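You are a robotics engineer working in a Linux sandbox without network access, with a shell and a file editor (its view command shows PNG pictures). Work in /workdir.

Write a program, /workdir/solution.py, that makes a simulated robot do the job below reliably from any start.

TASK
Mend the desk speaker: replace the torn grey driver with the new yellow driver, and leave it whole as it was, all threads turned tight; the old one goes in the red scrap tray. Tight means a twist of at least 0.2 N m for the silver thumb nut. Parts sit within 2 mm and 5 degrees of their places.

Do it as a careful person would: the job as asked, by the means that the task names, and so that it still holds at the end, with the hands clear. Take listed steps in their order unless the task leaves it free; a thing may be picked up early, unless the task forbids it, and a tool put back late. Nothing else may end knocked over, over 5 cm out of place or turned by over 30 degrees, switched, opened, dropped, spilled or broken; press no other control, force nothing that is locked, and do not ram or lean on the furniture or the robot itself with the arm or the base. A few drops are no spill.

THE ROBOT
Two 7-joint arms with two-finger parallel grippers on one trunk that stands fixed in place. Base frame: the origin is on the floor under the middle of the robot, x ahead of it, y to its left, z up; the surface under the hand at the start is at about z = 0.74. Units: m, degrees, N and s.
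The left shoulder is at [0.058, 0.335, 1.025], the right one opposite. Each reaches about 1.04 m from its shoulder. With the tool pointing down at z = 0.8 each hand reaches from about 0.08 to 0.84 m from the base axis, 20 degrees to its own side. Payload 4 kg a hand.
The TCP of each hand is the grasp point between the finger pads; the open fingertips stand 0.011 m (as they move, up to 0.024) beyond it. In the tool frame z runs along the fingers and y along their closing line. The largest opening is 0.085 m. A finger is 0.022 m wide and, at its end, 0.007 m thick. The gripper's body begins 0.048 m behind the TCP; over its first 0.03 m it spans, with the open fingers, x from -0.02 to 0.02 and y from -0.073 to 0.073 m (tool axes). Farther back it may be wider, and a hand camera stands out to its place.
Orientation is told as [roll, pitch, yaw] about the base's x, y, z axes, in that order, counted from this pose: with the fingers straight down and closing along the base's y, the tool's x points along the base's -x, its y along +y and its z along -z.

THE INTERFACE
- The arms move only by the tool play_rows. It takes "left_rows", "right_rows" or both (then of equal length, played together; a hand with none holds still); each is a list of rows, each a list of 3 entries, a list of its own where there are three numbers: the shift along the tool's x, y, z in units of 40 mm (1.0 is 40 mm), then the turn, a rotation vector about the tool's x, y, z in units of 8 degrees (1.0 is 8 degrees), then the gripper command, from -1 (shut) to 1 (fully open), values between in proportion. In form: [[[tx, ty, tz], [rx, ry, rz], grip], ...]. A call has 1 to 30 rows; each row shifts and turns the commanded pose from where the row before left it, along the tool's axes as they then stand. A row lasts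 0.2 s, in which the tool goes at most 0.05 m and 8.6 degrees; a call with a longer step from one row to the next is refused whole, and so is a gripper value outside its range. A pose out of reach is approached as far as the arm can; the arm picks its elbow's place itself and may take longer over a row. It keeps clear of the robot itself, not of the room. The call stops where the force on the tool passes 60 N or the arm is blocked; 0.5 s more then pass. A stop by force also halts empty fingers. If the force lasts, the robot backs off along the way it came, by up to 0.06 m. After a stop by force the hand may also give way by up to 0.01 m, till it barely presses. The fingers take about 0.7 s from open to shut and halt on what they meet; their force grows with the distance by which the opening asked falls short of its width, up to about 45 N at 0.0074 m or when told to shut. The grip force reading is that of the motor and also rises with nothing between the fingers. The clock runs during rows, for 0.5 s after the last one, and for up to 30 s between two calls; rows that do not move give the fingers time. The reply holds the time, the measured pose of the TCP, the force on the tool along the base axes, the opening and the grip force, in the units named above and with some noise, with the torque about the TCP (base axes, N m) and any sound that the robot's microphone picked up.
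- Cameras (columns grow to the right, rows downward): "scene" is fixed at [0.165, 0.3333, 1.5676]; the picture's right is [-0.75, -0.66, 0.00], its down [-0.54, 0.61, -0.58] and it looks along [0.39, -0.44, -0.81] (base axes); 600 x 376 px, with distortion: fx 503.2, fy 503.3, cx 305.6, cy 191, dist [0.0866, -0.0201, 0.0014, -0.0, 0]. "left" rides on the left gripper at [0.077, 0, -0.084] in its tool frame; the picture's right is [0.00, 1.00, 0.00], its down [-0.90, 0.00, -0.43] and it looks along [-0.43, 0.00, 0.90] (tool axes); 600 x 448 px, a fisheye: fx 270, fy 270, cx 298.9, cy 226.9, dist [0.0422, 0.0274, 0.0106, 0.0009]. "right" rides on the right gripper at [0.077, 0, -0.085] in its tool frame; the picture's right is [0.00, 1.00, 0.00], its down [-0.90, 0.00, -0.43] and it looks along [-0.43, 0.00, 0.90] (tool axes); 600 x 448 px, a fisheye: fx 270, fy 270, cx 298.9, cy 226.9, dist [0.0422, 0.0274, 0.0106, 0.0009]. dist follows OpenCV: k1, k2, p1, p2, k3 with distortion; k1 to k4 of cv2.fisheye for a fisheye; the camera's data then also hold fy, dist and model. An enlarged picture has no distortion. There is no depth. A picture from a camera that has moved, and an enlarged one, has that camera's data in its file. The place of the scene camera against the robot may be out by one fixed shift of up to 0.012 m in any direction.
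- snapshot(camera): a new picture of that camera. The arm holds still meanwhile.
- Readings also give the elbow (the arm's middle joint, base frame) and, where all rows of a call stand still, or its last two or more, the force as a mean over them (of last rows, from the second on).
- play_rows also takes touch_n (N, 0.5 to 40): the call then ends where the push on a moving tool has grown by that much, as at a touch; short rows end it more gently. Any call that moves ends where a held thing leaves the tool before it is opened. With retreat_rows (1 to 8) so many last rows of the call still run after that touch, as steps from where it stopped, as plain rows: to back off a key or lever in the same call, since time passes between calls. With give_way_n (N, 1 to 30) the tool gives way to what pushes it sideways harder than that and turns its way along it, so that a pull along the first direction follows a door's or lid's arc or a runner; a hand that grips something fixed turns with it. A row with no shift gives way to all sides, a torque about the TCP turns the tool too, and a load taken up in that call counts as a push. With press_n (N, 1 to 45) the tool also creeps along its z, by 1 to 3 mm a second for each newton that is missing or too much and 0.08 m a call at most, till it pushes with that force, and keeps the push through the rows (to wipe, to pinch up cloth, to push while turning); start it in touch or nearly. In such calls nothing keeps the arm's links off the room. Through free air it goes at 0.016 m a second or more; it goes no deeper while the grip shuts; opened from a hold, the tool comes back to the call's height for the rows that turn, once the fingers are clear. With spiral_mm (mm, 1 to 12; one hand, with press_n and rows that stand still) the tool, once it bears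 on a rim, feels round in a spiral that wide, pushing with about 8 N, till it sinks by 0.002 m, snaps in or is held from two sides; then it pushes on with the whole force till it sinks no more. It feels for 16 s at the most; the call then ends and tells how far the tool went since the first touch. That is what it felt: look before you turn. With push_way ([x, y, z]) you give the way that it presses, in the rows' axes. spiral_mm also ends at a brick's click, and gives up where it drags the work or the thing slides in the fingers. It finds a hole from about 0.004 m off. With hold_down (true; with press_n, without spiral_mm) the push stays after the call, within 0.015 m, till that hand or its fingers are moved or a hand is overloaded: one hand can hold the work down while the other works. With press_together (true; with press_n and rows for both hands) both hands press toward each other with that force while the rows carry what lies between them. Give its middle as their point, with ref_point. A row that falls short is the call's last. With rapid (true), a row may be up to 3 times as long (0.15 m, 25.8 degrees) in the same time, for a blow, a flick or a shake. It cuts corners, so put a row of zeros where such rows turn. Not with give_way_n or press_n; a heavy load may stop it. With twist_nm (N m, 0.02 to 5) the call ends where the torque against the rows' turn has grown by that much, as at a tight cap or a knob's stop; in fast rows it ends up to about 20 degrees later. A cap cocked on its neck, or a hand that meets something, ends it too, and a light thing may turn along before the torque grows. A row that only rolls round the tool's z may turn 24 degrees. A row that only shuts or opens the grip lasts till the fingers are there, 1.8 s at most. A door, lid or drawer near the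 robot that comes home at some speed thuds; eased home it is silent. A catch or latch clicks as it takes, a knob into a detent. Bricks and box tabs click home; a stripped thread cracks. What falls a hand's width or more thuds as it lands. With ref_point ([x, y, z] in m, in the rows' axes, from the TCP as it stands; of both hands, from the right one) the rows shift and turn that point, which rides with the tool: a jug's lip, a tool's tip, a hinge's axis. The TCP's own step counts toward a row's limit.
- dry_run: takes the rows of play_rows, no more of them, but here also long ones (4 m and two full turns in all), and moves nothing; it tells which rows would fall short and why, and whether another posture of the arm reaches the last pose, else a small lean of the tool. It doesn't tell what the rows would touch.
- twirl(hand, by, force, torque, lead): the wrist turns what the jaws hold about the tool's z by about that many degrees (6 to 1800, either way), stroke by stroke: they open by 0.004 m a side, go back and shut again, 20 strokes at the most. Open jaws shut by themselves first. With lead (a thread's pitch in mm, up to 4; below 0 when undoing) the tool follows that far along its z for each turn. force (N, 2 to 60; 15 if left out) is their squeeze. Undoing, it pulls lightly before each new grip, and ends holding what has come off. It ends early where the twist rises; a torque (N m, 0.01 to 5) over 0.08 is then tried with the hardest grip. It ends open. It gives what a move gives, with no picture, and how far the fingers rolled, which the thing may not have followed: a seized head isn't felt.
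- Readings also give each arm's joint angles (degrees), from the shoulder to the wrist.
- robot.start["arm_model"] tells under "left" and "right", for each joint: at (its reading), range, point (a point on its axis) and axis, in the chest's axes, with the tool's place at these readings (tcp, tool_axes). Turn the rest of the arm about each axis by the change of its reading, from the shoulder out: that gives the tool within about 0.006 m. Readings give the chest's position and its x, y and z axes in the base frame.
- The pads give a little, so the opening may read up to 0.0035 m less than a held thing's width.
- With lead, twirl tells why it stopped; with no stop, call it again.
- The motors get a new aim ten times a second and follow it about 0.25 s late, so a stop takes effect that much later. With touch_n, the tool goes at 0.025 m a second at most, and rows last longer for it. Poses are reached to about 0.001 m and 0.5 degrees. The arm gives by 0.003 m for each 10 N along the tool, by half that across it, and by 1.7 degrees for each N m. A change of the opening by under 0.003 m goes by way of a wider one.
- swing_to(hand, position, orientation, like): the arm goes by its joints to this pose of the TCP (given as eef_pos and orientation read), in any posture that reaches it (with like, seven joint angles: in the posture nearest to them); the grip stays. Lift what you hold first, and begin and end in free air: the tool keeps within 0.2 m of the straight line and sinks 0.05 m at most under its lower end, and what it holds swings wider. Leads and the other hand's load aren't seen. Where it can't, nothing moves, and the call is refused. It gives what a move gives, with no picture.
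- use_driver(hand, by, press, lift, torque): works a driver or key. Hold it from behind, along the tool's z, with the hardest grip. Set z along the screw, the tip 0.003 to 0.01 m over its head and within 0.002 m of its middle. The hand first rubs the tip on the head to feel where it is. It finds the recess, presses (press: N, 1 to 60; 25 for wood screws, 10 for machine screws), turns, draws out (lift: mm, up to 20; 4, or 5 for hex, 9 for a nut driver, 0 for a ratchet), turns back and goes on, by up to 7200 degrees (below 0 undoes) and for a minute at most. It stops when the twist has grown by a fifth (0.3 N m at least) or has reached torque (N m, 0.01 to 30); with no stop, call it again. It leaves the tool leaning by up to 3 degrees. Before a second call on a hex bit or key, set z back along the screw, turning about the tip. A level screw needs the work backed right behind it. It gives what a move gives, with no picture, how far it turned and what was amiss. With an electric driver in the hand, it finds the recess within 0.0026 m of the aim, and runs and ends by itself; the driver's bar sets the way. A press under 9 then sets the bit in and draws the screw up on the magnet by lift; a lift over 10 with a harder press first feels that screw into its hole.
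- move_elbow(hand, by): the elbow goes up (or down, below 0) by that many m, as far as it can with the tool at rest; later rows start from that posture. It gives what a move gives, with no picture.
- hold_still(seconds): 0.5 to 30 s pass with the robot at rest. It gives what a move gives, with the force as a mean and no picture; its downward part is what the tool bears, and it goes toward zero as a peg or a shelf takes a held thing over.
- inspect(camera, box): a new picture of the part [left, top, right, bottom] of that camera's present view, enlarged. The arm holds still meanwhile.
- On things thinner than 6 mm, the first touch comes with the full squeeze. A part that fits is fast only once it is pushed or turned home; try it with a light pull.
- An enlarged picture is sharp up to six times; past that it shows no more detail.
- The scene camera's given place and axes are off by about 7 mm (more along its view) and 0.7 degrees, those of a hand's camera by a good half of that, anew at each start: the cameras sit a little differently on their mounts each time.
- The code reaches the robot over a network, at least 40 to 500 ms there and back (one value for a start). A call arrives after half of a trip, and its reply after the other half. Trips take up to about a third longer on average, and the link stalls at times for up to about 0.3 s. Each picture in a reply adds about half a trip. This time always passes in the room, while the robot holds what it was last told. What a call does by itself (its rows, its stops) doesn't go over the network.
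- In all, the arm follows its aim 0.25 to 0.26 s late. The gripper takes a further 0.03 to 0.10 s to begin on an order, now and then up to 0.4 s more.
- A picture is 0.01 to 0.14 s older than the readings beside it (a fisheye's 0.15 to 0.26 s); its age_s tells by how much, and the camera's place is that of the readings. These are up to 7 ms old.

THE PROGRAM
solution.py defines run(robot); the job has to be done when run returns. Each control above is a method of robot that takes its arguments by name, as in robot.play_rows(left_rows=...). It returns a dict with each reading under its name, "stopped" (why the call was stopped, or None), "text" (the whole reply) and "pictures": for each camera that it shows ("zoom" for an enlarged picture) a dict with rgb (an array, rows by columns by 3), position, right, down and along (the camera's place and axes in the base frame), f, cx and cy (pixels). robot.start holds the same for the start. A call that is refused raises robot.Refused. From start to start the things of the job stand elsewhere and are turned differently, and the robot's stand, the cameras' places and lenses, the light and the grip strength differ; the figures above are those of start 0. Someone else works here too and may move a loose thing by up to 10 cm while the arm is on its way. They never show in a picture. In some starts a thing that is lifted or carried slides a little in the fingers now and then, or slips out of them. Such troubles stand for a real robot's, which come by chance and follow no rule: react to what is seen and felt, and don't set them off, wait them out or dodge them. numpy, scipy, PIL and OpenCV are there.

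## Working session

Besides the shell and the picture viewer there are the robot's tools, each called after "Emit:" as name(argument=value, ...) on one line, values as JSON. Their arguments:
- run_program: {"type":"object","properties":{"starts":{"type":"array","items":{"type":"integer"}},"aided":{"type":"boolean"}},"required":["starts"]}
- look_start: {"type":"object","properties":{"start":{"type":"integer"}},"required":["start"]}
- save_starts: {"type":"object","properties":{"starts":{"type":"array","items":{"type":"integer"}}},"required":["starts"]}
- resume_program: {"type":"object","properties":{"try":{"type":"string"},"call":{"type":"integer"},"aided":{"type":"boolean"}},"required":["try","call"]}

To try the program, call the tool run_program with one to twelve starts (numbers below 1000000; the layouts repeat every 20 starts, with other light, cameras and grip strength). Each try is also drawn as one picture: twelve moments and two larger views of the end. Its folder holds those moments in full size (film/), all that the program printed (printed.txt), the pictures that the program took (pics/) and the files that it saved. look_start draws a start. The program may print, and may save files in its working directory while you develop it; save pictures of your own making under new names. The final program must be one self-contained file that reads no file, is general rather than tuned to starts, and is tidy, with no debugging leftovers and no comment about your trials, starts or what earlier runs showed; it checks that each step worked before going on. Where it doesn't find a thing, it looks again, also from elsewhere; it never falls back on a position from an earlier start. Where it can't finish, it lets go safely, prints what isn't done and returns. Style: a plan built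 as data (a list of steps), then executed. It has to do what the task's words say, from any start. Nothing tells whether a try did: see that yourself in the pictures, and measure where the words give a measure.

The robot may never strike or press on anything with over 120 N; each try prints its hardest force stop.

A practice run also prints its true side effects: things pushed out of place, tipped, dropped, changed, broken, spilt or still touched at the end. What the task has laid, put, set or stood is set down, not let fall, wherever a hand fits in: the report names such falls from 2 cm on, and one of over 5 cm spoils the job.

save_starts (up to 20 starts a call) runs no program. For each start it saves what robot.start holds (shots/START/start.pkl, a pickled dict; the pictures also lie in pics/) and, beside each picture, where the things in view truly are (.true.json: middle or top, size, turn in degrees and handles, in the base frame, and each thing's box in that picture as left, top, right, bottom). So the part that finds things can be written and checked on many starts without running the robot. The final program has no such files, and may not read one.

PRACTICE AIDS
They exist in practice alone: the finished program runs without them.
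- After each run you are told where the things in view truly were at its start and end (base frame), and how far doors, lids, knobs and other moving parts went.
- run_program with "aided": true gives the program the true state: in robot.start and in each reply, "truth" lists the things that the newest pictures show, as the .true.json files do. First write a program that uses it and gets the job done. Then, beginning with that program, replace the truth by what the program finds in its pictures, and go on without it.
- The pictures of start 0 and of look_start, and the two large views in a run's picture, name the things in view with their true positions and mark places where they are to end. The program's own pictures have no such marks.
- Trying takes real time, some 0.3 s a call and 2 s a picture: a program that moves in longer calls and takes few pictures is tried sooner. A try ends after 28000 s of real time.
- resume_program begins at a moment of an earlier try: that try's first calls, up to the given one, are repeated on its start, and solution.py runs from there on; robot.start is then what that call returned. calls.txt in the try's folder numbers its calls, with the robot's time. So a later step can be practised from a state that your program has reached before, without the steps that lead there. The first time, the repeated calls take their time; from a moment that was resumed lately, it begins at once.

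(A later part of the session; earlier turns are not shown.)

```bash
cd /workdir && cat src/c_find.py
```

```text
# ---------------------------------------------------------------- finding things

@dataclass(frozen=True, eq=False)
class Kind:
    """What a thing looks like from above, and how the fingers take it."""
    name: str
    size: tuple          # length, width, height
    symmetry: int        # degrees after which it looks the same; 0 if it is round
    outline: np.ndarray  # its edges
    marks: tuple         # colours, each with the points where it shows
    grip: float = 0.0    # height of the fingertips over its underside
    profile: tuple = ()  # radius and height of each corner of a round part
    lies: tuple = ()     # pitches at which it can lie toppled, each with the height of the band where it is then taken
    colour: str = "grey"  # how it looks whichever way it lies
    knurl: float = 0.0   # radius at which it is ribbed


def ring(radius, centre=(0, 0)):
    return circle(radius, 0, centre=centre, count=12)[:, :2]


def frame(length, width):
    return oblong(length, width, 0.012, 0, 0, count=6)[:, :2]


def stud_holes(radius, top, bottom):
    return np.vstack([circle(radius, top, bottom, (x, 0), True, 16) for x in (-0.047, 0.047)])


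TWEETER = (0.071, 0.012)
UPSIDE_DOWN = -180
DRIVER_SHAPE = (((0.017, 0), (0.017, 0.012), (0.016, 0.013), (0.024, 0.028), (0.028, 0.028), (0.028, 0.036), (0.0205, 0.036)),
                ((-68.6, 0.032), (UPSIDE_DOWN, 0.006)))
CABINET = Kind("cabinet", (0.2, 0.11, 0.07), 360,
               np.vstack([oblong(0.2004, 0.1104, 0.01, 0.0695, 0.061), circle(0.017, 0.07, centre=TWEETER)]),
               (("pale", frame(0.186, 0.096)), ("not pale", frame(0.214, 0.124)),
                ("dark", ring(0.01, TWEETER)), ("pale", ring(0.024, TWEETER))))
TRAY = Kind("scrap tray", (0.12, 0.12, 0.03), 90, oblong(0.12, 0.12, 0.015, 0.03, 0),
            (("red", frame(0.104, 0.104)), ("not red", frame(0.14, 0.14))))
NEW_DRIVER = Kind("new driver", (0.056, 0.056, 0.036), 0, circle(0.0192, 0.033),
                  (("yellow", ring(0.015)), ("not yellow", ring(0.023)), ("dark", ring(0.025)), ("some mat", ring(0.055))),
                  0.0308, *DRIVER_SHAPE)
OLD_DRIVER = Kind("old driver", (0.056, 0.056, 0.036), 0, np.vstack([circle(0.0195, 0.033), circle(0.028, 0.036, np.nan)]),
                  (("grey", ring(0.015)), ("dark", ring(0.025)), ("not dark", ring(0.04))), 0.0308, *DRIVER_SHAPE)
PLATE = Kind("clamp plate", (0.122, 0.06, 0.004), 180,
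             np.vstack([oblong(0.1224, 0.0604, 0.015, 0.004, 0, 12), circle(0.024, 0.004, 0, hole=True),
                        stud_holes(0.0036, 0.004, 0)]),
             (("dark", frame(0.112, 0.052)), ("not dark", frame(0.135, 0.073)), ("not dark", ring(0.017))), -0.0003)
GRILLE = Kind("grille", (0.122, 0.057, 0.009), 180,
              np.vstack([oblong(0.1224, 0.0573, 0.015, 0.009, 0.009, 12), circle(0.0243, 0.009, count=24),
                         stud_holes(0.0035, 0.009, 0.009)]),
              (("grey", frame(0.112, 0.05)), ("not grey", frame(0.136, 0.072)), ("some pale", frame(0.1, 0.05))), 0.002)
WASHER = Kind("washer", (0.02, 0.02, 0.009), 0, circle(0.01, 0.009),
              (("red", ring(0.007)), ("not red", ring(0.014)), ("not red", ring(0.02))), 0.0015,
              ((0.0035, 0), (0.01, 0), (0.01, 0.009), (0.0035, 0.009)), ((-90, 0.0045),), "red")
NUT = Kind("thumb nut", (0.026, 0.026, 0.014), 0, np.vstack([circle(0.013, 0.014), circle(0.0033, 0.014, count=16)]),
           (("grey", ring(0.006)), ("grey", ring(0.0105)), ("not grey", ring(0.017)), ("mat", ring(0.03))), 0.002,
           ((0.0038, 0), (0.007, 0), (0.007, 0.0035), (0.013, 0.0035), (0.013, 0.014), (0.0033, 0.014)),
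           ((-90, 0.00875), (UPSIDE_DOWN, 0.00875)), knurl=0.013)


def hues(view, rgb):
    """Names the colours of some pixels of a view; the mat in it tells what the light is like."""
    def tints(rgb):
        log = np.log(rgb + 3)
        return log[..., 0] - log[..., 1], log[..., 2] - log[..., 1], rgb[..., 0]

    red, blue, light = tints(view.rgb[::4, ::4])
    blueish = (blue - red > 0.3) & (blue > 0.1)
    mat_blue, mat_light = (np.median((blue - red)[blueish]), np.median(light[blueish])) if blueish.any() else (0.55, 65)
    red, blue, light = tints(rgb)
    mat = blue - red > 0.45 * mat_blue
    grey = ~mat & (abs(red) < 0.3) & (blue > -0.4)
    pale = grey & (light > min(1.7 * mat_light, 170))
    return {"mat": mat, "bare": blue - red > 0.62 * mat_blue, "wood": abs(red - blue + mat_blue - 1.12) < 0.22,
            "grey": grey, "pale": pale, "dark": grey & ~pale, "red": red > 0.65, "yellow": (blue < -0.75) & (red < 0.65)}


def chart(view, mount, points):
    """The colours that a view shows at these points, and which of them it shows at all."""
    return {"seen": view.shows(points, mount), **hues(view, view.sample(view.project(points, mount)))}


def search(view, mount, kind, around, reach, floor=TABLE):
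    """Poses near a place at which a view shows the marks of a kind of thing, the best first, with their scores."""
    cell = np.clip(kind.size[0] / 40, 0.001, 0.003)
    margin = int(max(np.linalg.norm(points, axis=1).max() for _, points in kind.marks) / cell) + 1
    half = int(reach / cell)
    steps = np.arange(-half - margin, half + margin + 1) * cell
    grid = np.dstack(np.broadcast_arrays(around[0] + steps[:, None], around[1] + steps, floor + kind.size[2]))
    colours = chart(view, mount, grid)
    layers = [np.where(colours["seen"], 2 * (colours[name.split()[-1]] ^ name.startswith("not")), 1).astype(np.uint8)
              for name, _ in kind.marks]
    yaws, side = np.arange(0, kind.symmetry or 1, 5), 2 * half + 1
    scores = np.ones((len(yaws), side, side), np.float32)
    for score, yaw in zip(scores, yaws):
        for layer, (name, points) in zip(layers, kind.marks):
            corners = np.round(points @ turned(yaw)[:2, :2].T / cell).astype(int) + margin
            hits = sum(layer[i:i + side, j:j + side] for i, j in corners) * np.float32(0.5 / len(points))
            score *= np.minimum(3 * hits, 1) if name.startswith("some") else hits
    best, found = cv2.GaussianBlur(scores.max(0), (0, 0), 1), []
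    while best.max() > 0.3 and len(found) < 4:
        i, j = np.unravel_index(best.argmax(), best.shape)
        pose = [*grid[i + margin, j + margin, :2], floor, 0, 0, yaws[scores[:, i, j].argmax()]]
        found.append((np.array(pose, float), scores[:, i, j].max()))
        cv2.circle(best, (int(j), int(i)), int(0.8 * kind.size[1] / cell), 0, -1)
    return found


def section(kind, pitch):
    """Radii and heights of a round part's corners, counted from the band where it is taken; and how high that lies."""
    radii, heights = (np.array(kind.profile or [(kind.size[1] / 2, 0)]) - (0, dict(kind.lies).get(pitch, 0))).T
    cos, sin = heading(pitch)
    return radii, heights, max(radii * abs(sin) - heights * cos)


def likeness(kind, pitch, yaw, eye):
    """What shows of a part's upper side from a place: points on its edges, the ways these run, and points on its faces."""
    axes, up = turned(yaw, pitch), np.array([0.0, 0.0, 1.0])
    if not kind.profile:
        shape = (kind.outline[:, [0, 1, 4]], np.insert(kind.outline[:, [3, 2]] * (-1, 1), 2, 0, 1),
                 np.insert(kind.marks[0][1], 2, kind.size[2], 1))
        return [points @ axes.T for points in shape]
    radii, heights, _ = section(kind, pitch)
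    eye, out = eye @ axes, np.insert(heading(np.arange(0, 360, 10)).T, 2, 0, 1)
    edges, ways, faces = [], [], []
    for radius, height, wider, higher in zip(radii, heights, np.diff(radii), np.diff(heights)):
        normal = (out * higher - up * wider) / np.hypot(wider, higher)
        for share in (0, 0.3, 0.7, 1):
            points = out * (radius + share * wider) + up * (height + share * higher)
            sight = points[:, None] + (eye - points)[:, None] * np.geomspace(0.002, 0.3, 40)[:, None]
            hidden = np.hypot(sight[..., 0], sight[..., 1]) < np.interp(sight[..., 2], heights, radii, 0, 0)
            shown = ~hidden.any(1) & (normal @ axes[2] > 0.4)
            if share % 1:
                faces.append(points[shown & (normal @ axes[2] > 0.55)])
            if share % 1 == 0 or radius == radius + wider == kind.knurl:
                edges.append(points[shown])
                ways.append((0 * out + up if share % 1 else np.cross(up, out))[shown])
    return [np.vstack(points) @ axes.T for points in (edges, ways, faces)]


def recognise(view, mount, kind, places):
    """How well the edges and the colour of a part are seen that lies in any way on one of these places; and its pose.

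    The pose of a toppled part is that of the band where it is taken.
    """
    def at(image, points):
        column, row = np.clip(view.project(points, mount) + 0.5, 0, np.array(image.shape[::-1]) - 1).astype(int).T
        return image[row, column]

    eye, middle = view.eye(mount), places.mean(0)
    blur = 0.0006 * view.data["f"] / np.linalg.norm(eye - middle)
    grain = ((blur * (cv2.Sobel(view.rgb, -1, 1, 0) + 1j * cv2.Sobel(view.rgb, -1, 0, 1))) ** 2).sum(2)
    grain = ndimage.gaussian_filter(grain / (abs(grain) + 200), blur)
    own, found = hues(view, view.rgb)[kind.colour], [(-np.inf, 0.0, None)]
    for pitch in (0, *dict(kind.lies)):
        lifted = places + (0, 0, section(kind, pitch)[2])
        for yaw in np.arange(0, 360, 6) if pitch % 180 else np.arange(0, kind.symmetry or 1, 1.5):
            edges, ways, faces = likeness(kind, pitch, yaw, eye - lifted.mean(0))
            colour = at(own, faces[::len(faces) // 12 + 1] + lifted[:, None]).mean(0) if len(faces) else np.zeros(len(places))
            likely = colour > 0.7
            if likely.any():
                along = (view.project(middle + edges + 1e-4 * ways, mount) - view.project(middle + edges, mount)) @ [1, -1j]
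                scores = -((along / abs(along)) ** 2 @ at(grain, edges + lifted[likely, None])).real * colour[likely] / len(edges)
                pose = np.array([*lifted[likely][scores.argmax()], 0, pitch, yaw])
                found.append((len(edges) * (scores.max() - 0.35), scores.max(), pose))
    return max(found, key=lambda match: match[0])[1:]
```

```bash
cd /workdir && cat src/d_bench.py; sed -n 1,250p src/e_job.py
```

```text
# ---------------------------------------------------------------- room on the bench

FREE_YAWS = (-335, -190)  # counted from the bearing; they keep the wrist off its stops and the elbow inboard
SLACK = 0.013             # the open fingers stand this much wider than the thing they take
FORWARD, BACK = -30, 50   # the hand's utmost tilts near the table
DODGE = 12                # the tilt away from a wall


def sidestep(tilt):
    """How far along the tool's x the fingers stand off a thing's middle, to keep clear of a wall."""
    return -0.004 * np.sign(tilt) if abs(tilt) == DODGE else 0.0


def hand_discs(width, tilt):
    """Discs that bound the open hand and its line of sight: height over the fingertips, x and y in the tool's axes, radius."""
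    half = (width + SLACK) / 2
    side = [(0.002, 0, half, 0.012), (0.03, 0, half + 0.018, 0.016), (0.055, 0, 0.055, 0.022)]
    middle = [(0.03, 0.02, 0, 0.012), (0.06, 0.04, 0, 0.015), (0.085, 0.08, 0, 0.03), (0.085, 0, 0, 0.05),
              (0.17, 0, 0, 0.075), (0.33, 0, 0, 0.075)]
    cos, sin = heading(tilt)
    return [(h * cos + x * sin - (r - 0.011) * abs(sin), x * cos - h * sin + sidestep(tilt), y, r)
            for h, x, y, r in side + [(h, x, -y, r) for h, x, y, r in side] + middle]


def in_reach(places, yaws, tilt):
    """Whether the wrist is neither too near to the shoulder nor too far, nor tilted out to the wall, by yaw and place."""
    wrist = places - SHOULDER + 0.31 * heading(tilt)[1] * heading(yaws).T[:, None]
    distance, outward = np.linalg.norm(wrist, axis=-1), np.minimum(places[:, 1] - SHOULDER[1], 0.07) - wrist[..., 1]
    return (distance > 0.28) & (distance < 0.68) & (outward < 0.01)


class Bench:
    """A map of the table top, made from the pictures."""
    CELL = 0.005

    def __init__(self):
        xs, ys = np.arange(0.05, 1.0, self.CELL), np.arange(-0.9, 0.55, self.CELL)
        self.points = np.dstack(np.broadcast_arrays(xs[:, None], ys, TABLE))
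        self.mat, self.bare, self.ever_bare = np.zeros((3, len(xs), len(ys)), bool)

    def update(self, view, mount):
        """Note where a view shows the bare mat, or the bare wood beside it."""
        colours = chart(view, mount, self.points)
        seen = colours["seen"] & (np.linalg.norm(self.points - view.position, axis=-1) < 0.62)
        mat = ndimage.binary_opening(colours["bare"], np.ones((3, 3)))
        self.mat |= mat & seen
        bare = ndimage.binary_closing(mat | (colours["wood"] & (self.past_mat() > -0.015)), np.ones((1, 4)))
        self.bare[seen] = bare[seen]
        self.ever_bare |= bare & seen

    def past_mat(self):
        """How far each column of the map lies to the right of the mat."""
        return (np.argmax(self.mat.sum(0) > 20) - np.arange(self.mat.shape[1])) * self.CELL

    def open_ground(self, boxes):
        """Where the map has shown bare ground, or a low one of these boxes, or the rim of a tall one."""
        ground = self.ever_bare.copy()
        for pose, size in boxes:
            ground |= covers(pose, np.add(size, 0.04), self.points)
        return ndimage.binary_closing(ground, iterations=4)

    def cells(self, places):
        """The map's indices of some places."""
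        cells = np.round((places[..., :2] - self.points[0, 0, :2]) / self.CELL).astype(int)
        return tuple(np.moveaxis(np.clip(cells, 0, np.array(self.mat.shape) - 1), -1, 0))

    def strays(self, view, mount, boxes, colour):
        """Places on open ground where a view shows a patch of some colour that isn't one of these boxes."""
        points = ndimage.zoom(self.points, (2, 2, 1), order=1)
        colours = chart(view.without([(pose, np.add(size, 0.004)) for pose, size in boxes], mount), mount, points)
        ground = ndimage.binary_erosion(self.open_ground(boxes), iterations=2)[self.cells(points)]
        patches = ground & colours["seen"] & colours[colour] & ~colours["wood"]
        labels, count = ndimage.label(ndimage.gaussian_filter(1.0 * patches, 2) > 0.42)
        return [points[labels == label].mean(0) for label in range(1, count + 1)]

    def heights(self, boxes):
        """How tall things stand, given the known ones as poses and sizes.

        What has never shown as bare is taken to be tall, and to lean back as a standing leaflet does.
        The wall is a little way past the mat.
        """
        known, ground = 1.0 * (self.past_mat() > 0.16), self.ever_bare.copy()
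        for pose, size in boxes:
            known = np.maximum(known, size[2] * covers(pose, size, self.points))
            ground |= covers(pose, np.add(size, 0.03), self.points)
        rows = np.arange(len(ground))[:, None]
        last = np.maximum.accumulate(np.where(ground, rows, -1), axis=0)
        slope = np.where(last < 0, 0, np.minimum(2.75 * self.CELL * (rows - last), 0.27))
        return np.maximum(known, ndimage.grey_opening(slope, (1, 4)))

    def clearance(self, heights, discs, tip, places, yaws):
        """The least distance of the discs from anything as tall as they are, by yaw and place."""
        def room(free):
            return (ndimage.distance_transform_edt(free) - ndimage.distance_transform_edt(~free)) * self.CELL

        rooms = {rise: room(heights <= max(tip + rise, 0)) for rise in {disc[0] for disc in discs}}
        least = np.inf
        for rise, x, y, radius in discs:
            centres = places + (y * heading(yaws + 90) - x * heading(yaws)).T[:, None]
            least = np.minimum(least, rooms[rise][self.cells(centres)] - radius)
        return least

    def best_yaw(self, boxes, kind, pose, yaws, wish, tilt=0):
        """Of these yaws, the one that leaves the hand room at a thing and lies closest to a wish; and that room."""
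        heights, place = self.heights([*boxes, (pose, (*kind.size[:2], 0))]), pose[None, :2]
        room = self.clearance(heights, hand_discs(kind.size[1], tilt), pose[2] + kind.grip - TABLE, place, yaws)
        room = np.where(in_reach(place, yaws, tilt) | (tilt == 0), room, -1)[:, 0]
        best = np.argmax(np.minimum(room, 0.02) - 2e-5 * abs(yaws - wish))
        return yaws[best], room[best]

    def plots(self, boxes, kinds, near, wish, tilts):
        """A place of bare mat for each of these kinds of thing, as a pose with the hand's yaw; None if there is none.

        The hand can take each of these tilts there.
        """
        heights = np.maximum(self.heights(boxes), np.where(self.ever_bare, 0.02, 0.001) * ~self.bare)
        places = self.points[::2, ::2, :2][(self.bare & self.mat)[::2, ::2]]
        yaws = np.arange(-390.0, -60.0, 10)
        relative = yaws[:, None] - bearing(places.T)
        allowed = np.all([in_reach(places, yaws, tilt) for tilt in tilts], 0) & (places[:, 1] < 0.17)
        cost = np.linalg.norm(places - near[:2], axis=1) + 3e-4 * abs(yaws - wish)[:, None]
        cost[~allowed | (relative < FREE_YAWS[0]) | (relative > FREE_YAWS[1])] = np.inf
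        found = []
        for kind in kinds:
            length, width, _ = kind.size
            body = [(-kind.grip, x * (length - width) / 2, 0, width / 2 + 0.004) for x in (-1, 0, 1)]
            discs = [disc for tilt in tilts for disc in hand_discs(width, tilt)] + body
            room = self.clearance(heights, discs, kind.grip, places, yaws)
            on_mat = self.clearance(1.0 * ~self.mat, body, kind.grip, places, yaws)
            total = np.where(room > 0.003, cost - 12 * np.minimum(room, 0.024) - 5 * np.minimum(on_mat, 0.01), np.inf)
            if not np.isfinite(total).any():
                found.append(None)
                continue
            turn, place = np.unravel_index(total.argmin(), total.shape)
            found.append(np.array([*places[place], TABLE, 0, 0, yaws[turn]]))
            heights = np.maximum(heights, 0.02 * covers(found[-1], (length + 0.01, width + 2 * SLACK), self.points))
        return found


# ---------------------------------------------------------------- the job

HOLE, STUD_A, STUD_B = -0.024, 0.023, -0.071  # places along the cabinet
CABINET_TOP, STUD_TOP = TABLE + 0.07, TABLE + 0.112
CRUISE = STUD_TOP + 0.02   # what is lowest on the hand travels at this height
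LOOKOUT = TABLE + 0.3
WIDE, CLOSE = (130, 30, 470, 370), (150, 80, 450, 380)
PITCH = 0.001 / 360        # rise of a nut for each degree
THREAD = 0.0061            # rise at which a nut leaves its thread
STROKE = (-350, -130)      # yaws, counted from the bearing, between which a nut is turned
SPAN = STROKE[1] - STROKE[0]
HARD, LIGHT, AJAR = 0.0, 0.0225, 0.034  # openings asked of the fingers at a nut
LOAD = 0.006               # aiming this much too low leans on a nut, so that the cabinet can't turn along
LIKELY, SURE = 0.5, 0.7    # scores from which a fallen part counts as seen
TIGHT = 0.24               # the twist that is asked for, and the reading's noise


@dataclass(eq=False)
class Part:
    name: str
    kind: Kind
    along: float            # its place along the cabinet
    seat: float             # height of its underside there
    fitted: bool = True     # whether it is on the cabinet
    pose: np.ndarray = None  # where it was last known to lie otherwise
    laid: bool = False      # whether it has been put down there on purpose
    lost: bool = False      # whether it has fallen or been moved from there
    raised: float = 0.0     # how far a nut stands above its seat

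    @property
    def width(self):
        return self.kind.size[1]

    @property
    def drop(self):
        """How far its underside hangs below the TCP."""
        return self.kind.grip + fingertip(self.width)


def make_parts():
    return {part.name: part for part in (
        Part("clamp plate", PLATE, HOLE, TABLE + 0.078),
        Part("grille", GRILLE, HOLE, TABLE + 0.082),
        Part("inner nut", NUT, STUD_A, TABLE + 0.1),
        Part("outer nut", NUT, STUD_B, TABLE + 0.1),
        Part("inner washer", WASHER, STUD_A, TABLE + 0.091),
        Part("outer washer", WASHER, STUD_B, TABLE + 0.091),
        Part("old driver", OLD_DRIVER, HOLE, TABLE + 0.042),
        Part("new driver", NEW_DRIVER, HOLE, TABLE + 0.042, fitted=False))}


class Job:
    def __init__(self, robot):
        self.robot = robot
        self.hand = Hand(robot, "right", robot.start)
        self.parts, self.bench = make_parts(), Bench()
        self.mount = np.zeros(6)
        self.cabinet = self.tray = self.across = None
        self.held = self.grasp = None
        self.misses = []

    # ---- what is where

    def on_cabinet(self, along, z):
        return np.array([*(self.cabinet[:2] + along * heading(self.cabinet[5])), z, 0, 0, self.cabinet[5]])

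    def seat(self, part):
        return self.on_cabinet(part.along, part.seat + np.clip(part.raised, 0, THREAD))

    def lying(self, but=None):
        return [part for part in self.parts.values()
                if part.pose is not None and not part.lost and part not in (but, self.held)]

    def boxes(self, but=None):
        """Poses and sizes of the known things on the bench."""
        return [(self.cabinet, CABINET.size), (self.on_cabinet(HOLE, TABLE), (0.125, 0.06, 0.091)), (self.tray, TRAY.size),
                *((self.on_cabinet(stud, TABLE), (0.026, 0.026, 0.115)) for stud in (STUD_A, STUD_B)),
                *((part.pose, np.add(part.kind.size, (0.03, 0.03, 0)) if part.kind is NEW_DRIVER else part.kind.size)
                  for part in self.lying(but))]

    def crosswise(self):
        """The yaw at which the fingers close across the cabinet; always the same one of the two."""
        self.across = nearest(self.cabinet[5], bearing(self.cabinet) - 245 if self.across is None else self.across, 180)
        return self.across

    def yaw_at(self, pose, part, wish):
        """The yaw at which the hand has the most room for a part at a pose."""
        if part.kind.symmetry:
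            return nearest(pose[5], np.clip(pose[5], bearing(pose) - 255, bearing(pose) - 250), 180)
        yaws = bearing(pose) + np.arange(FREE_YAWS[0], FREE_YAWS[1] + 1, 5)
        return self.bench.best_yaw(self.boxes(part), part.kind, pose, yaws, wish)[0]

    # ---- looking

    def held_pose(self):
        return np.array([*(self.hand.position + self.hand.tool @ self.grasp), 0, 0, self.hand.yaw])

    def look(self, box=None):
        """A picture without what the hand holds."""
        held = [(self.held_pose(), np.add(self.held.kind.size, (0.008, 0.008, 0)))] if self.held else []
        return self.hand.view(box).without(held, self.mount)

    def map_bench(self, view):
        self.bench.update(view.without([(self.cabinet, (0.2, 0.11, 0.1))], self.mount), self.mount)

    def spot(self, view, kind, around, reach, floor=TABLE, but=None):
        """The pose of a thing of this kind near a place, or None. Parts laid aside don't count, but for one."""
        for pose, score in search(view, self.mount, kind, around, reach, floor):
            twin = any(part.kind is kind and part.laid and apart(part.pose, pose) < 0.01 for part in self.lying(but))
            if score > (0.45 if kind is CABINET else 0.62) and not twin:
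                pose, _, share = fit([view], kind.outline, pose, (0.005, 0.005, 0, 0, 0, 4 * bool(kind.symmetry)), self.mount)
                if share > (0.3 if kind is TRAY else 0.5):
                    return pose
        return None

    def vantages(self, around):
        """Views from above round a place, one after another."""
        for x, y, yaw in ((0.47, 0, -185), (0.5, -0.15, -330), (0.47, 0.15, -260), (0.38, 0, -330), (0.4, -0.12, -250),
                          (0.5, 0.1, -185), (0.36, 0.08, -300), (0.5, -0.1, -185)):
            xy = np.array([x, np.clip(around[1] + y, -0.42, 0.12)])
            self.travel(xy, LOOKOUT, bearing(xy) + yaw)
            yield self.look()

    def find(self, kinds, around, earlier=()):
        """Look down from one vantage after another until these kinds of thing are all seen."""
        found, views = {}, []
        for newest in self.vantages(around):
            views.append(newest)
            for kind in kinds:
                for view in (newest, *earlier):
                    if found.get(kind) is None:
                        found[kind] = self.spot(view, kind, newest.tcp, 0.42)
            if all(pose is not None for pose in found.values()):
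                return [found[kind] for kind in kinds], views
        raise Trouble(f"the {' and the '.join(kind.name for kind in kinds if found[kind] is None)} can't be found")

    def sight_cabinet(self, view):
        """Bring the cabinet's pose up to date from a close view."""
        view = view.without([(self.on_cabinet(HOLE, CABINET_TOP), (0.124, 0.06, 0.021)),
                             (self.on_cabinet(STUD_A, CABINET_TOP), (0.026, 0.026, 0.05))], self.mount)
        for spread, reaches in ((0.003, (0.003, 0.0015, 0.001)), (0.01, (0.012, 0.008, 0.004, 0.002, 0.001))):
            pose, _, share = fit([view], CABINET.outline, self.cabinet, (spread, spread, 0, 0, 0, 500 * spread),
                                 self.mount, reaches=reaches)
            if share > 0.65:
                self.cabinet = pose
                return
        raise Trouble("the cabinet isn't where it was")

    # ---- moving

    def travel(self, xy, z, yaw, tilt=0):
        """Go up, over the work and down to a pose, and come to rest there."""
        hand, rows = self.hand, []
        cruise = CRUISE + (self.held.drop if self.held else 0.024)
        if hand.aim[2] < cruise - 0.002 or hand.tilt:
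            rows += hand.line(z=cruise, lean=lean_for(hand.aim, cruise), tilt=0, step=0.035)
        if abs(yaw - hand.yaw) > 45 + 160 * apart(xy, hand.aim):
            rows += hand.roll(yaw + bearing(hand.aim) - bearing(xy))
        rows += hand.line(xy, max(z, cruise), yaw, lean_for(xy, max(z, cruise)))
        if z < cruise:
            rows += hand.line(z=z, lean=lean_for(xy, z), tilt=tilt, step=0.022)
        hand.move(rows + hand.wait(3))

    def holds(self, part):
        return self.hand.gap > 0.008 if part.lost else part.width - 0.004 < self.hand.gap < part.width + 0.002

    def above_seat(self, part, yaw):
        self.travel(self.seat(part), CRUISE + 0.024, yaw)
        view = self.look(CLOSE)
        self.sight_cabinet(view)
        return view

    def above_lying(self, part, wish):
        """Bring the open hand over a part on the bench, following it if it has been shifted."""
        for _ in range(3):
            guess = part.pose
            self.travel(guess, guess[2] + part.kind.size[2] + 0.028 + fingertip(part.width), self.yaw_at(guess, part, wish))
            seen = self.spot(self.look(CLOSE), part.kind, guess, 0.04, guess[2], part)
            if seen is None:
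                break
            part.pose = np.array([*seen[:5], nearest(seen[5], self.hand.yaw, 180)])
            if apart(seen, guess) < 0.015 and not (part.kind.symmetry and abs(part.pose[5] - self.hand.yaw) > 10):
                return
        part.lost = True
        raise Trouble(f"the {part.name} isn't where it was seen")

    def lower_over(self, part, pose, yaw):
        """Let the open fingers down round a part, feeling for anything in the way."""
        hand = self.hand
        hand.move(hand.line(pose, pose[2] + part.kind.size[2] + 0.006 + fingertip(part.width), yaw, step=0.02), trust=0.5)
        if hand.play(hand.line(pose, pose[2] + part.drop, step=0.005), touch_n=6):
            raise Trouble(f"the fingers met something over the {part.name}")

    def fetch(self, part):
        """Take a part from wherever it is, and lift it clear."""
        hand = self.hand
        hand.opening = part.width + SLACK
        if part.fitted:
            self.above_seat(part, self.crosswise())
            pose, yaw = self.seat(part), self.crosswise()
        else:
            self.above_lying(part, self.crosswise())
            pose, yaw = part.pose, part.pose[5] if part.kind.symmetry else hand.yaw
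        self.lower_over(part, pose, yaw)
        self.lift(part, pose)

    def lift(self, part, pose):
        hand = self.hand
        hand.move(hand.wait(1, HARD), trust=0)
        if not self.holds(part):
            raise Trouble(f"the fingers haven't closed on the {part.name}")
        self.held, self.grasp = part, (pose[:3] - hand.position) @ hand.tool * (1, 0, 1)
        if pose[2] > TABLE + 0.04:
            low = hand.aim[2]
            stop = hand.play(hand.line(z=max(STUD_TOP + 0.003 + part.drop, low + 0.01), step=0.005) + hand.wait(3), touch_n=9)
            if (stop or hand.read("ft_force")[2] < -5) and self.holds(part):
                hand.play(hand.line(z=low, step=0.003), touch_n=20)
                self.held = None
                raise Trouble(f"the {part.name} sticks")
        part.fitted, part.laid, part.pose = False, False, pose
        part.raised = THREAD if part.kind is NUT else 0.0
        self.check_held()

    def check_held(self):
        if not self.holds(self.held):
            raise Trouble(f"the {self.held.name} has left the fingers")

    def set_down(self, pose):
        """Set the held part down by touch and let go of it."""
        hand, part = self.hand, self.held
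        self.check_held()
        touched = hand.play(hand.line(z=pose[2] + part.drop - 0.016, step=0.003), touch_n=3)
        self.check_held()
        if not touched:
            raise Trouble(f"the {part.name} finds nothing to stand on")
        part.pose, part.laid = np.array([*self.held_pose()[:2], pose[2], 0, 0, hand.yaw]), True
        self.let_go()

    def let_go(self):
        hand, self.held = self.hand, None
        hand.move(hand.wait(1, hand.gap + SLACK) + hand.line(z=hand.aim[2] + 0.02, step=0.02))

    def lay_aside(self, tilt=0, later_tilt=0):
        """Lay the held part on free mat, leaving room to take it again and for those still to come off."""
        part = self.held
        queue = [other for other in self.parts.values()
                 if other is part or other.fitted and other.kind in (PLATE, GRILLE) and not part.lost]
        plots = self.bench.plots(self.boxes(), [other.kind for other in queue], self.seat(part), self.hand.yaw,
```

```bash
cd /workdir && sed -n 251,740p src/e_job.py
```

```text
                                 {0, tilt, later_tilt})
        plot = plots[queue.index(part)]
        if plot is None:
            raise Trouble(f"there is no room for the {part.name}")
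        self.travel(plot, TABLE + part.drop + 0.012, plot[5], tilt)
        self.set_down(plot)

    def insert(self, part, yaw):
        """Bring the held part over its seat by sight, and down onto it by touch."""
        hand, rest = self.hand, self.seat(part)[2]
        for _ in range(3):
            self.travel(self.seat(part), STUD_TOP + 0.01 + part.drop, yaw)
            self.check_held()
            view = hand.view(CLOSE)
            seen, _, share = fit([view], part.kind.outline, self.held_pose(),
                                 (0.003, 0.003, 0, 0, 0, 3 * bool(part.kind.symmetry)), self.mount, reaches=(0.003, 0.0015, 0.001))
            seen = seen if share > 0.35 else self.held_pose()
            self.sight_cabinet(view.without([(seen, np.add(part.kind.size, (0.006, 0.006, 0)))], self.mount))
            xy = self.seat(part)[:2] + hand.position[:2] - seen[:2]
            turn = nearest(self.cabinet[5] - seen[5], 0, 180) if part.kind.symmetry else 0
            mouth = TABLE + 0.075 if part.kind is NEW_DRIVER else STUD_TOP + 0.003
            hand.move(hand.line(xy, yaw=hand.yaw + turn) + hand.line(z=mouth + part.drop, step=0.01) + hand.wait(), trust=0.8)
            hand.play(hand.line(xy, rest + part.drop - 0.004, step=0.004), touch_n=5)
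            self.check_held()
            if self.held_pose()[2] > rest + 0.003:
                hand.play(hand.wait(), trust=1.0, press_n=6, spiral_mm=3)
                self.check_held()
            if abs(self.held_pose()[2] - rest) < 0.0025 and apart(hand.position, xy) < 0.0035:
                part.fitted, part.pose = True, None
                return
            hand.play(hand.line(z=mouth + part.drop, step=0.005), touch_n=9)
        raise Trouble(f"the {part.name} doesn't go into its place")

    # ---- fallen parts

    def hideouts(self, part, view):
        """Places where a lost part may be: what a view shows on open ground, and the things that it may lie on."""
        strays = self.bench.strays(view, self.mount, self.boxes(), part.kind.colour)
        strays.sort(key=lambda place: apart(place, part.pose))
        flats = [other.pose for other in self.lying() if other.kind.symmetry]
        places = [part.pose, *strays[:6], self.tray, self.on_cabinet(0.05, TABLE), self.on_cabinet(-0.05, TABLE), *flats]
        return [place for place in places if apart(place, part.pose) < 0.35]

    def resting_places(self, part, around, reach):
        """A grid round a place, at the heights at which a part would come to rest there."""
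        steps = np.arange(-reach, reach, 0.0015)
        places = np.stack(np.meshgrid(around[0] + steps, around[1] + steps, TABLE), -1).reshape(-1, 3)
        free = self.bench.open_ground(self.boxes())[self.bench.cells(places)]
        free &= ~covers(self.tray, (0.126, 0.126), places) | covers(self.tray, (0.1, 0.1), places)
        others = [(self.seat(other) if other.fitted else other.pose, other.kind.size)
                  for other in self.parts.values() if other is not part]
        for pose, size in [(self.cabinet, CABINET.size), (self.tray, (0.12, 0.12, 0.004)), *others]:
            if size[1] > part.width:
                places[:, 2] = np.maximum(places[:, 2], (pose[2] + size[2]) * covers(pose, size, places))
            else:
                free &= ~covers(pose, np.multiply(size, 0.8), places)
        seat = self.seat(part)[:3]
        return np.vstack([places[free], seat]) if apart(seat, around) < reach else places[free]

    def examine(self, part, view, around, reach):
        """Enlarge a place in a view. Gives how well a lost part is seen there, and its pose."""
        places = self.resting_places(part, around, reach)
        places = places[view.shows(places, self.mount)]
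        if not len(places):
            return 0.0, None
        corners = np.array([(x, y, z) for x in (-0.6, 0.6) for y in (-0.6, 0.6) for z in (0, 1)])
        pixels = view.project(places[:, None] + corners * (part.kind.size[0], part.kind.size[0], part.width), self.mount)
        box = np.clip([pixels.min((0, 1)), pixels.max((0, 1))], 0, view.rgb.shape[1::-1])
        return recognise(self.look(box.astype(int).ravel().tolist()), self.mount, part.kind, places)

    def hunt(self, part):
        """Look from one vantage after another for a lost part; two of them have to show it in the same pose."""
        def same(pose, other):
            return pose[4] == other[4] and np.linalg.norm((pose - other)[:3]) < 0.004

        self.hand.opening, sightings, best = 0.085, [], (LIKELY, None)
        for view in self.vantages(part.pose):
            self.map_bench(view)
            tray = self.spot(view, TRAY, self.tray, 0.15)
            self.tray = self.tray if tray is None else tray
            for first, earlier in sorted(sightings, key=lambda sighting: -sighting[0])[:3]:
                score, pose = self.examine(part, view, earlier, 0.015)
                if score > LIKELY and same(pose, earlier) and (first + score) / 2 > best[0]:
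                    best = (first + score) / 2, pose
                if best[0] > SURE:
                    return best[1]
            for place in self.hideouts(part, view):
                score, pose = self.examine(part, view, place, 0.054)
                if score > LIKELY and len(self.tried_yaws(pose)) < 2 and not any(same(pose, seen) for _, seen in sightings):
                    sightings.append((score, pose))
        if best[1] is None:
            raise Trouble(f"the {part.name} can't be found")
        return best[1]

    def tried_yaws(self, pose):
        """The yaws at which the hand has failed to take something at a place."""
        return [yaw for place, yaw in self.misses if apart(place, pose) < 0.005]

    def way_to_take(self, part, pose):
        """The hand's yaw and tilt for taking a fallen part, and its tilt for setting it down more nearly upright."""
        yaws = nearest(pose[5], bearing(pose) + FREE_YAWS[0], 5) + np.arange(0, 206, 5)
        for tried in self.tried_yaws(pose):
            yaws = yaws[abs(yaws - tried) > 20]
        askew = np.round(abs(nearest(yaws - pose[5], 0)))
        square = yaws[askew % 180 == 0]
        if pose[4] == UPSIDE_DOWN:
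            turns, moves = [(yaws, FORWARD, BACK)], [yaws]
        elif pose[4]:
            turns = [(yaws[askew == 0], 0, BACK), (yaws[askew == 180], BACK + FORWARD, FORWARD)]
            moves = [square, yaws[askew % 180 == 90]]
        else:
            turns, moves = [], [square if part.kind.symmetry else yaws]
        floor, ways = pose - (0, 0, section(part.kind, pose[4])[2], 0, 0, 0), []
        for choice, taking, leaving in turns + [(move, tilt, tilt) for move in moves for tilt in (0, DODGE, -DODGE)]:
            if len(choice):
                yaw, room = self.bench.best_yaw(self.boxes(), part.kind, floor, choice, self.crosswise(), taking)
                ways.append((min(room, 0.003), yaw, taking, leaving))
        if not ways:
            raise Trouble(f"the fingers can't get at the {part.name}")
        return max(ways, key=lambda way: way[0])[1:]

    def take_fallen(self, part, pose, yaw, tilt):
        """Take a part round its band, as deep as the ground allows."""
        hand, (radii, heights, rise) = self.hand, section(part.kind, pose[4])
        band = 0.0 if pose[4] else part.kind.grip + 0.004
        width = 2 * np.interp(0, heights, radii) if pose[4] else part.width
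        cos, sin = heading(tilt)
        depth = min(0.004, (rise + band - 0.0007 - (0.011 + abs(sidestep(tilt))) * abs(sin)) / cos)
        lean = lean_for(pose, pose[2] + 0.03)
        goal = pose[:3] + (0, 0, band) + attitude(pose, yaw, lean, tilt) @ (sidestep(tilt), 0, depth - fingertip(width))
        endwise = pose[4] % 180 and abs(nearest(yaw - pose[5], 0, 180)) > 45
        hand.opening = min(0.085, width + SLACK + 0.01 * bool(endwise))
        self.travel(goal, CRUISE + 0.024, yaw)
        self.misses.append((pose, yaw))
        stop = hand.play(hand.line(goal, goal[2], lean=lean, tilt=tilt, step=0.005), touch_n=6)
        if stop and hand.position[2] > goal[2] + 0.006:
            raise Trouble(f"the fingers met something over the {part.name}")
        self.lift(part, pose)
        self.misses.clear()

    def retrieve(self, part):
        """Find a lost part and lay it upright on the mat, turning it a part of the way at a time."""
        for _ in range(8):
            pose = self.hunt(part)
            if not pose[4] and np.linalg.norm((pose - self.seat(part))[:3]) < 0.003:
                part.fitted, part.lost, part.pose = True, False, None
                return
            yaw, taking, leaving = self.way_to_take(part, pose)
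            self.take_fallen(part, pose, yaw, taking)
            self.lay_aside(leaving, FORWARD if pose[4] == UPSIDE_DOWN and taking == leaving else 0)
            if not pose[4]:
                part.lost = False
                return
        raise Trouble(f"the {part.name} doesn't come upright")

    # ---- turning nuts

    def reach_nut(self, nut, end):
        """Bring the open fingers round a nut on its stud, unless they are there."""
        hand = self.hand
        if apart(hand.aim, self.seat(nut)) > 0.004 or hand.aim[2] > STUD_TOP + nut.drop:
            hand.opening = nut.width + SLACK
            self.above_seat(nut, bearing(self.seat(nut)) + STROKE[end])
            self.lower_over(nut, self.seat(nut), hand.yaw)

    def grip_nut(self, nut, by, opening):
        """Close on a nut with room in the wrist to turn it by some degrees."""
        hand, seat = self.hand, self.seat(nut)
        low, high = bearing(seat) + np.array(STROKE)
        rows = []
        if not low - 5 < hand.yaw + by < high + 5:
            rows = hand.wait(1, AJAR) + hand.line(seat, seat[2] + nut.drop) + hand.roll(high if by < 0 else low) + hand.wait()
        if rows or hand.opening != opening:
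            hand.move(rows + hand.wait(1, opening), trust=0.15)
        if not self.holds(nut):
            raise Trouble(f"the fingers haven't closed on the {nut.name}")

    def stroke(self, nut, by, opening=LIGHT, **options):
        """Turn a nut by some degrees, below 0 down its thread. Tells whether the turn ended early."""
        hand, pressing = self.hand, "press_n" in options
        self.grip_nut(nut, by, opening)
        start = hand.yaw
        stop = hand.play(hand.roll(start + by, 0 if pressing else by * PITCH), trust=1.0 if pressing else 0.15, **options)
        nut.raised += (hand.yaw - start) * PITCH
        return bool(stop)

    def lean_on(self, depth):
        self.hand.move(self.hand.line(z=self.hand.aim[2] - depth, step=0.002), trust=0)

    def comes_off(self):
        """A light pull, bit by bit: whether the gripped nut follows it."""
        hand = self.hand
        hand.move(hand.wait(1, HARD), trust=0)
        low = hand.position[2]
        for _ in range(8):
            hand.move(hand.line(z=hand.aim[2] + 0.002) + hand.wait(3), trust=0)
            if hand.read("ft_force")[2] < -4.5:
                break
            if hand.position[2] > low + 0.004:
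                return True
        hand.move(hand.line(z=hand.aim[2] - 0.002), trust=0)
        return False

    def bear(self, nut):
        """Turn a nut down until the twist rises. Gives the degrees that this took."""
        self.reach_nut(nut, 1)
        start = nut.raised
        for _ in range(16):
            if self.stroke(nut, -SPAN, twist_nm=0.08):
                turn, nut.raised = (start - nut.raised) / PITCH, 0.0
                return turn
        raise Trouble(f"the {nut.name} doesn't come to bear")

    def ease(self, nut, by):
        """Turn a nut back by some degrees and let go of it."""
        count = int(np.ceil(by / SPAN))
        for _ in range(count):
            self.stroke(nut, by / count, HARD)
        self.hand.move(self.hand.wait(1, AJAR))

    # ---- the steps

    def stow_left_hand(self):
        left = Hand(self.robot, "left", self.hand.reply)
        left.move(left.line((0.33, 0.42), 1.08))

    def take_posture(self):
        """Bring the right shoulder round if it leans backward; it couldn't follow the elbow inboard."""
        hand = self.hand
        swing, pitch, twist, *rest = hand.read("joint angles")
        if pitch < 0:
            like = [nearest(swing + 180, 0), -pitch, nearest(twist + 180, 0), *rest]
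            hand.reply = self.robot.swing_to(hand="right", position=[*hand.position[:2], max(hand.position[2], 1.1)],
                                             orientation=hand.read("orientation"), like=like)
            hand.follow(1.0)

    def survey(self):
        """Find the cabinet, the tray and the new driver, and map the free mat."""
        starts = [View(self.robot.start["pictures"][hand.side], hand.position, hand.tool, hand.gap)
                  for hand in (Hand(self.robot, side, self.robot.start) for side in ("left", "right"))]
        around = self.spot(starts[1], CABINET, self.hand.position, 0.45)
        (self.cabinet, self.tray, self.parts["new driver"].pose), views = self.find(
            [CABINET, TRAY, NEW_DRIVER], self.hand.position if around is None else around, starts)
        for view in starts + views:
            self.map_bench(view)

    def calibrate(self):
        """Learn how the camera sits on the hand, from views of the cabinet from several sides."""
        views = []
        for along, z, yaw in ((0, 0.27, -185), (STUD_B, 0.16, -160), (0, 0.22, -250), (STUD_A, 0.156, STROKE[0])):
            xy = self.cabinet[:2] + along * heading(self.cabinet[5])
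            self.travel(xy, TABLE + z, bearing(xy) + yaw)
            views.append(self.look(WIDE))
        pose, mount, share = fit(views, CABINET.outline, self.cabinet, (0.01, 0.01, 0, 0, 0, 3), np.zeros(6),
                                 (0.004, 0.004, 0.006, 0.5, 0.5, 0.5), (0.012, 0.008, 0.005, 0.003, 0.002, 0.001, 0.001))
        if share < 0.75:
            raise Trouble("the views of the cabinet don't agree")
        self.cabinet, self.mount = pose, mount

    def unscrew(self, nut):
        hand = self.hand
        if nut.fitted:
            self.reach_nut(nut, 0)
            self.map_bench(self.look())
            self.grip_nut(nut, SPAN, HARD)
            self.lean_on(LOAD)
            hand.move(hand.roll(hand.yaw + 60, step=12), trust=0)
            self.lean_on(-LOAD)
            nut.raised += 60 * PITCH
            self.stroke(nut, SPAN - 60)
            for _ in range(17):
                self.stroke(nut, SPAN)
                if nut.raised > THREAD - 0.0003 and self.comes_off():
                    break
            else:
                raise Trouble(f"the {nut.name} doesn't come off")
            self.lift(nut, np.array([*self.seat(nut)[:2], hand.position[2] - nut.drop, 0, 0, 0]))
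            self.lay_aside()
        self.remove(nut)

    def remove(self, part):
        if not part.laid:
            self.fetch(part)
            self.map_bench(self.look())
            self.lay_aside()

    def scrap(self, part):
        if not part.laid or apart(part.pose, self.tray) > 0.03:
            self.fetch(part)
            self.put_in_tray(part)
        self.travel(part.pose, CRUISE + 0.024, self.hand.yaw)
        view = self.look()
        tray, seen = self.spot(view, TRAY, part.pose, 0.05), self.spot(view, part.kind, part.pose, 0.05, TABLE + 0.004, part)
        if tray is None or seen is None or apart(seen, tray) > 0.04:
            part.lost = True
            raise Trouble(f"the {part.name} isn't seen in the tray")

    def put_in_tray(self, part):
        for _ in range(3):
            goal = self.tray + (0, 0, 0.004, 0, 0, 0)
            boxes = [box for box in self.boxes() if box[0] is not self.tray]
            yaws = bearing(goal) + np.arange(FREE_YAWS[0], FREE_YAWS[1] + 1, 5)
            yaw, _ = self.bench.best_yaw([*boxes, (self.tray, (0.12, 0.12, 0))], part.kind, goal, yaws, self.hand.yaw)
            self.travel(goal, CRUISE + part.drop, yaw)
            self.check_held()
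            seen = self.spot(self.look(), TRAY, goal, 0.15)
            self.tray = self.find([TRAY], goal)[0][0] if seen is None else seen
            if apart(self.tray, goal) < 0.025:
                break
        else:
            raise Trouble("the tray isn't where it was seen")
        z = goal[2] + part.drop + 0.016
        outward = part.drop * np.sin(np.radians(lean_for(self.tray, z))) * heading(bearing(self.tray))
        self.hand.move(self.hand.line(self.tray[:2] - outward) + self.hand.line(z=z, lean=lean_for(self.tray, z), step=0.022))
        self.set_down(goal)

    def sits(self, part):
        """Whether a part is seen in its place on the cabinet."""
        view = self.above_seat(part, self.hand.yaw)
        seat = self.seat(part)
        seen, _, share = fit([view], part.kind.outline, seat, (0.003, 0.003, 0, 0, 0, 2 * bool(part.kind.symmetry)),
                             self.mount, reaches=(0.003, 0.0015, 0.001))
        return share > 0.3 and apart(seen, seat) < 0.003

    def check(self, part):
        if not self.sits(part):
            raise Trouble(f"the {part.name} doesn't look seated")

    def install(self, part):
        if not (part.fitted and self.sits(part)):
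            self.fetch(part)
            self.insert(part, self.crosswise())
            self.let_go()
            self.check(part)

    def start_nut(self, nut):
        """Set a nut on its stud and turn it until the thread holds it."""
        hand = self.hand
        if nut.fitted:
            self.reach_nut(nut, 1)
        else:
            self.fetch(nut)
            self.insert(nut, bearing(self.seat(nut)) + STROKE[1])
            self.held = None
        for _ in range(3):
            for _ in range(3):
                self.stroke(nut, -160, press_n=3)
            if not self.comes_off():
                return
            nut.raised = THREAD
            hand.play(hand.line(z=nut.seat + THREAD + nut.drop - 0.002, step=0.002), touch_n=3)
        raise Trouble(f"the thread doesn't take the {nut.name}")

    def run_down(self, nut):
        """Turn a nut down to just short of its washer; alone it would tip the plate."""
        self.reach_nut(nut, 1)
        while nut.raised > 0.001:
            if self.stroke(nut, -SPAN, twist_nm=0.08):
                nut.raised = 0.0
                return self.ease(nut, 660)
        self.hand.move(self.hand.wait(1, AJAR))

    def level(self, outer, inner):
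        """Bring both nuts close to bearing with the plate level; it rocks on the driver's rim.

        If the inner nut bears soon after the outer one was eased, it has been holding its end down.
        """
        for _ in range(4):
            self.bear(outer)
            self.ease(outer, 220)
            turn = self.bear(inner)
            self.ease(inner, 45 if turn > 100 else 440)
            if 100 < turn < 800:
                return
        raise Trouble("the plate doesn't come level")

    def tighten(self, nut):
        """Turn a nut home in small steps, reading the twist after each."""
        hand, twists = self.hand, [0.0, 0.0]
        self.bear(nut)
        self.grip_nut(nut, -110, HARD)
        self.lean_on(LOAD)
        while len(twists) < 24 and twists[1] < TIGHT + 0.08:
            hand.move(hand.roll(hand.yaw - 5) + hand.wait(2), trust=0)
            twists = sorted([*twists, hand.read("wrist_torque")[2]], reverse=True)
        self.lean_on(-LOAD / 2)
        hand.move(hand.wait(1, AJAR))
        if twists[1] < TIGHT:
            raise Trouble(f"the {nut.name} doesn't get tight")

    def withdraw(self):
        self.hand.opening = max(self.hand.opening, self.hand.gap + 0.004)
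        self.travel(self.hand.aim, LOOKOUT, self.hand.yaw)

    # ---- when a step fails

    def free_hand(self):
        """Get back to an empty hand and a fresh picture of the bench."""
        hand = self.hand
        hand.follow(1.0)
        if self.held and not self.holds(self.held):
            self.held.pose, self.held.lost, self.held.laid = np.array([*hand.position[:2], TABLE, 0, 0, 0]), True, False
            self.held = None
        if not self.held:
            hand.play(hand.wait(1, min(hand.gap + SLACK, 0.085)))
        if self.cabinet is not None:
            (self.cabinet,), views = self.find([CABINET], self.cabinet)
            self.map_bench(views[-1])
        if self.held:
            self.lay_aside()

    def recover(self):
        self.free_hand()
        self.take_posture()
        for part in self.parts.values():
            if part.lost:
                self.retrieve(part)

    def give_up(self):
        """Put down what is held and take the hand away, as far as that can be done."""
        for action in (self.free_hand, self.withdraw):
            try:
                action()
            except (Trouble, self.robot.Refused) as trouble:
                print(f"While stopping: {trouble}")


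ATTEMPTS = 6
PLAN = [
    (Job.stow_left_hand,),
    (Job.take_posture,),
    (Job.survey,),
    (Job.calibrate,),
    (Job.unscrew, "inner nut"),
    (Job.unscrew, "outer nut"),
    (Job.remove, "inner washer"),
    (Job.remove, "outer washer"),
    (Job.remove, "grille"),
    (Job.remove, "clamp plate"),
    (Job.scrap, "old driver"),
    (Job.install, "new driver"),
    (Job.install, "clamp plate"),
    (Job.install, "grille"),
    (Job.install, "inner washer"),
    (Job.install, "outer washer"),
    (Job.start_nut, "inner nut"),
    (Job.run_down, "inner nut"),
    (Job.start_nut, "outer nut"),
    (Job.level, "outer nut", "inner nut"),
    (Job.tighten, "outer nut"),
    (Job.tighten, "inner nut"),
    (Job.check, "inner nut"),
    (Job.check, "outer nut"),
    (Job.withdraw,),
]


def describe(action, *names):
    return f"{action.__name__.replace('_', ' ')} {' and '.join(names)}".strip()


def perform(job, action, *names):
    """Do one step, with a fresh look before each further attempt. Tells whether it worked."""
    for attempt in range(ATTEMPTS):
        try:
            if attempt:
                job.recover()
            action(job, *(job.parts[name] for name in names))
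            return True
        except (Trouble, job.robot.Refused) as trouble:
            print(f"{describe(action, *names)}: {trouble}")
    return False


def run(robot):
    job = Job(robot)
    for index, step in enumerate(PLAN):
        if not perform(job, *step):
            job.give_up()
            print("Not done: " + "; ".join(describe(*left) for left in PLAN[index:]))
            return
    print("The speaker is mended.")
```

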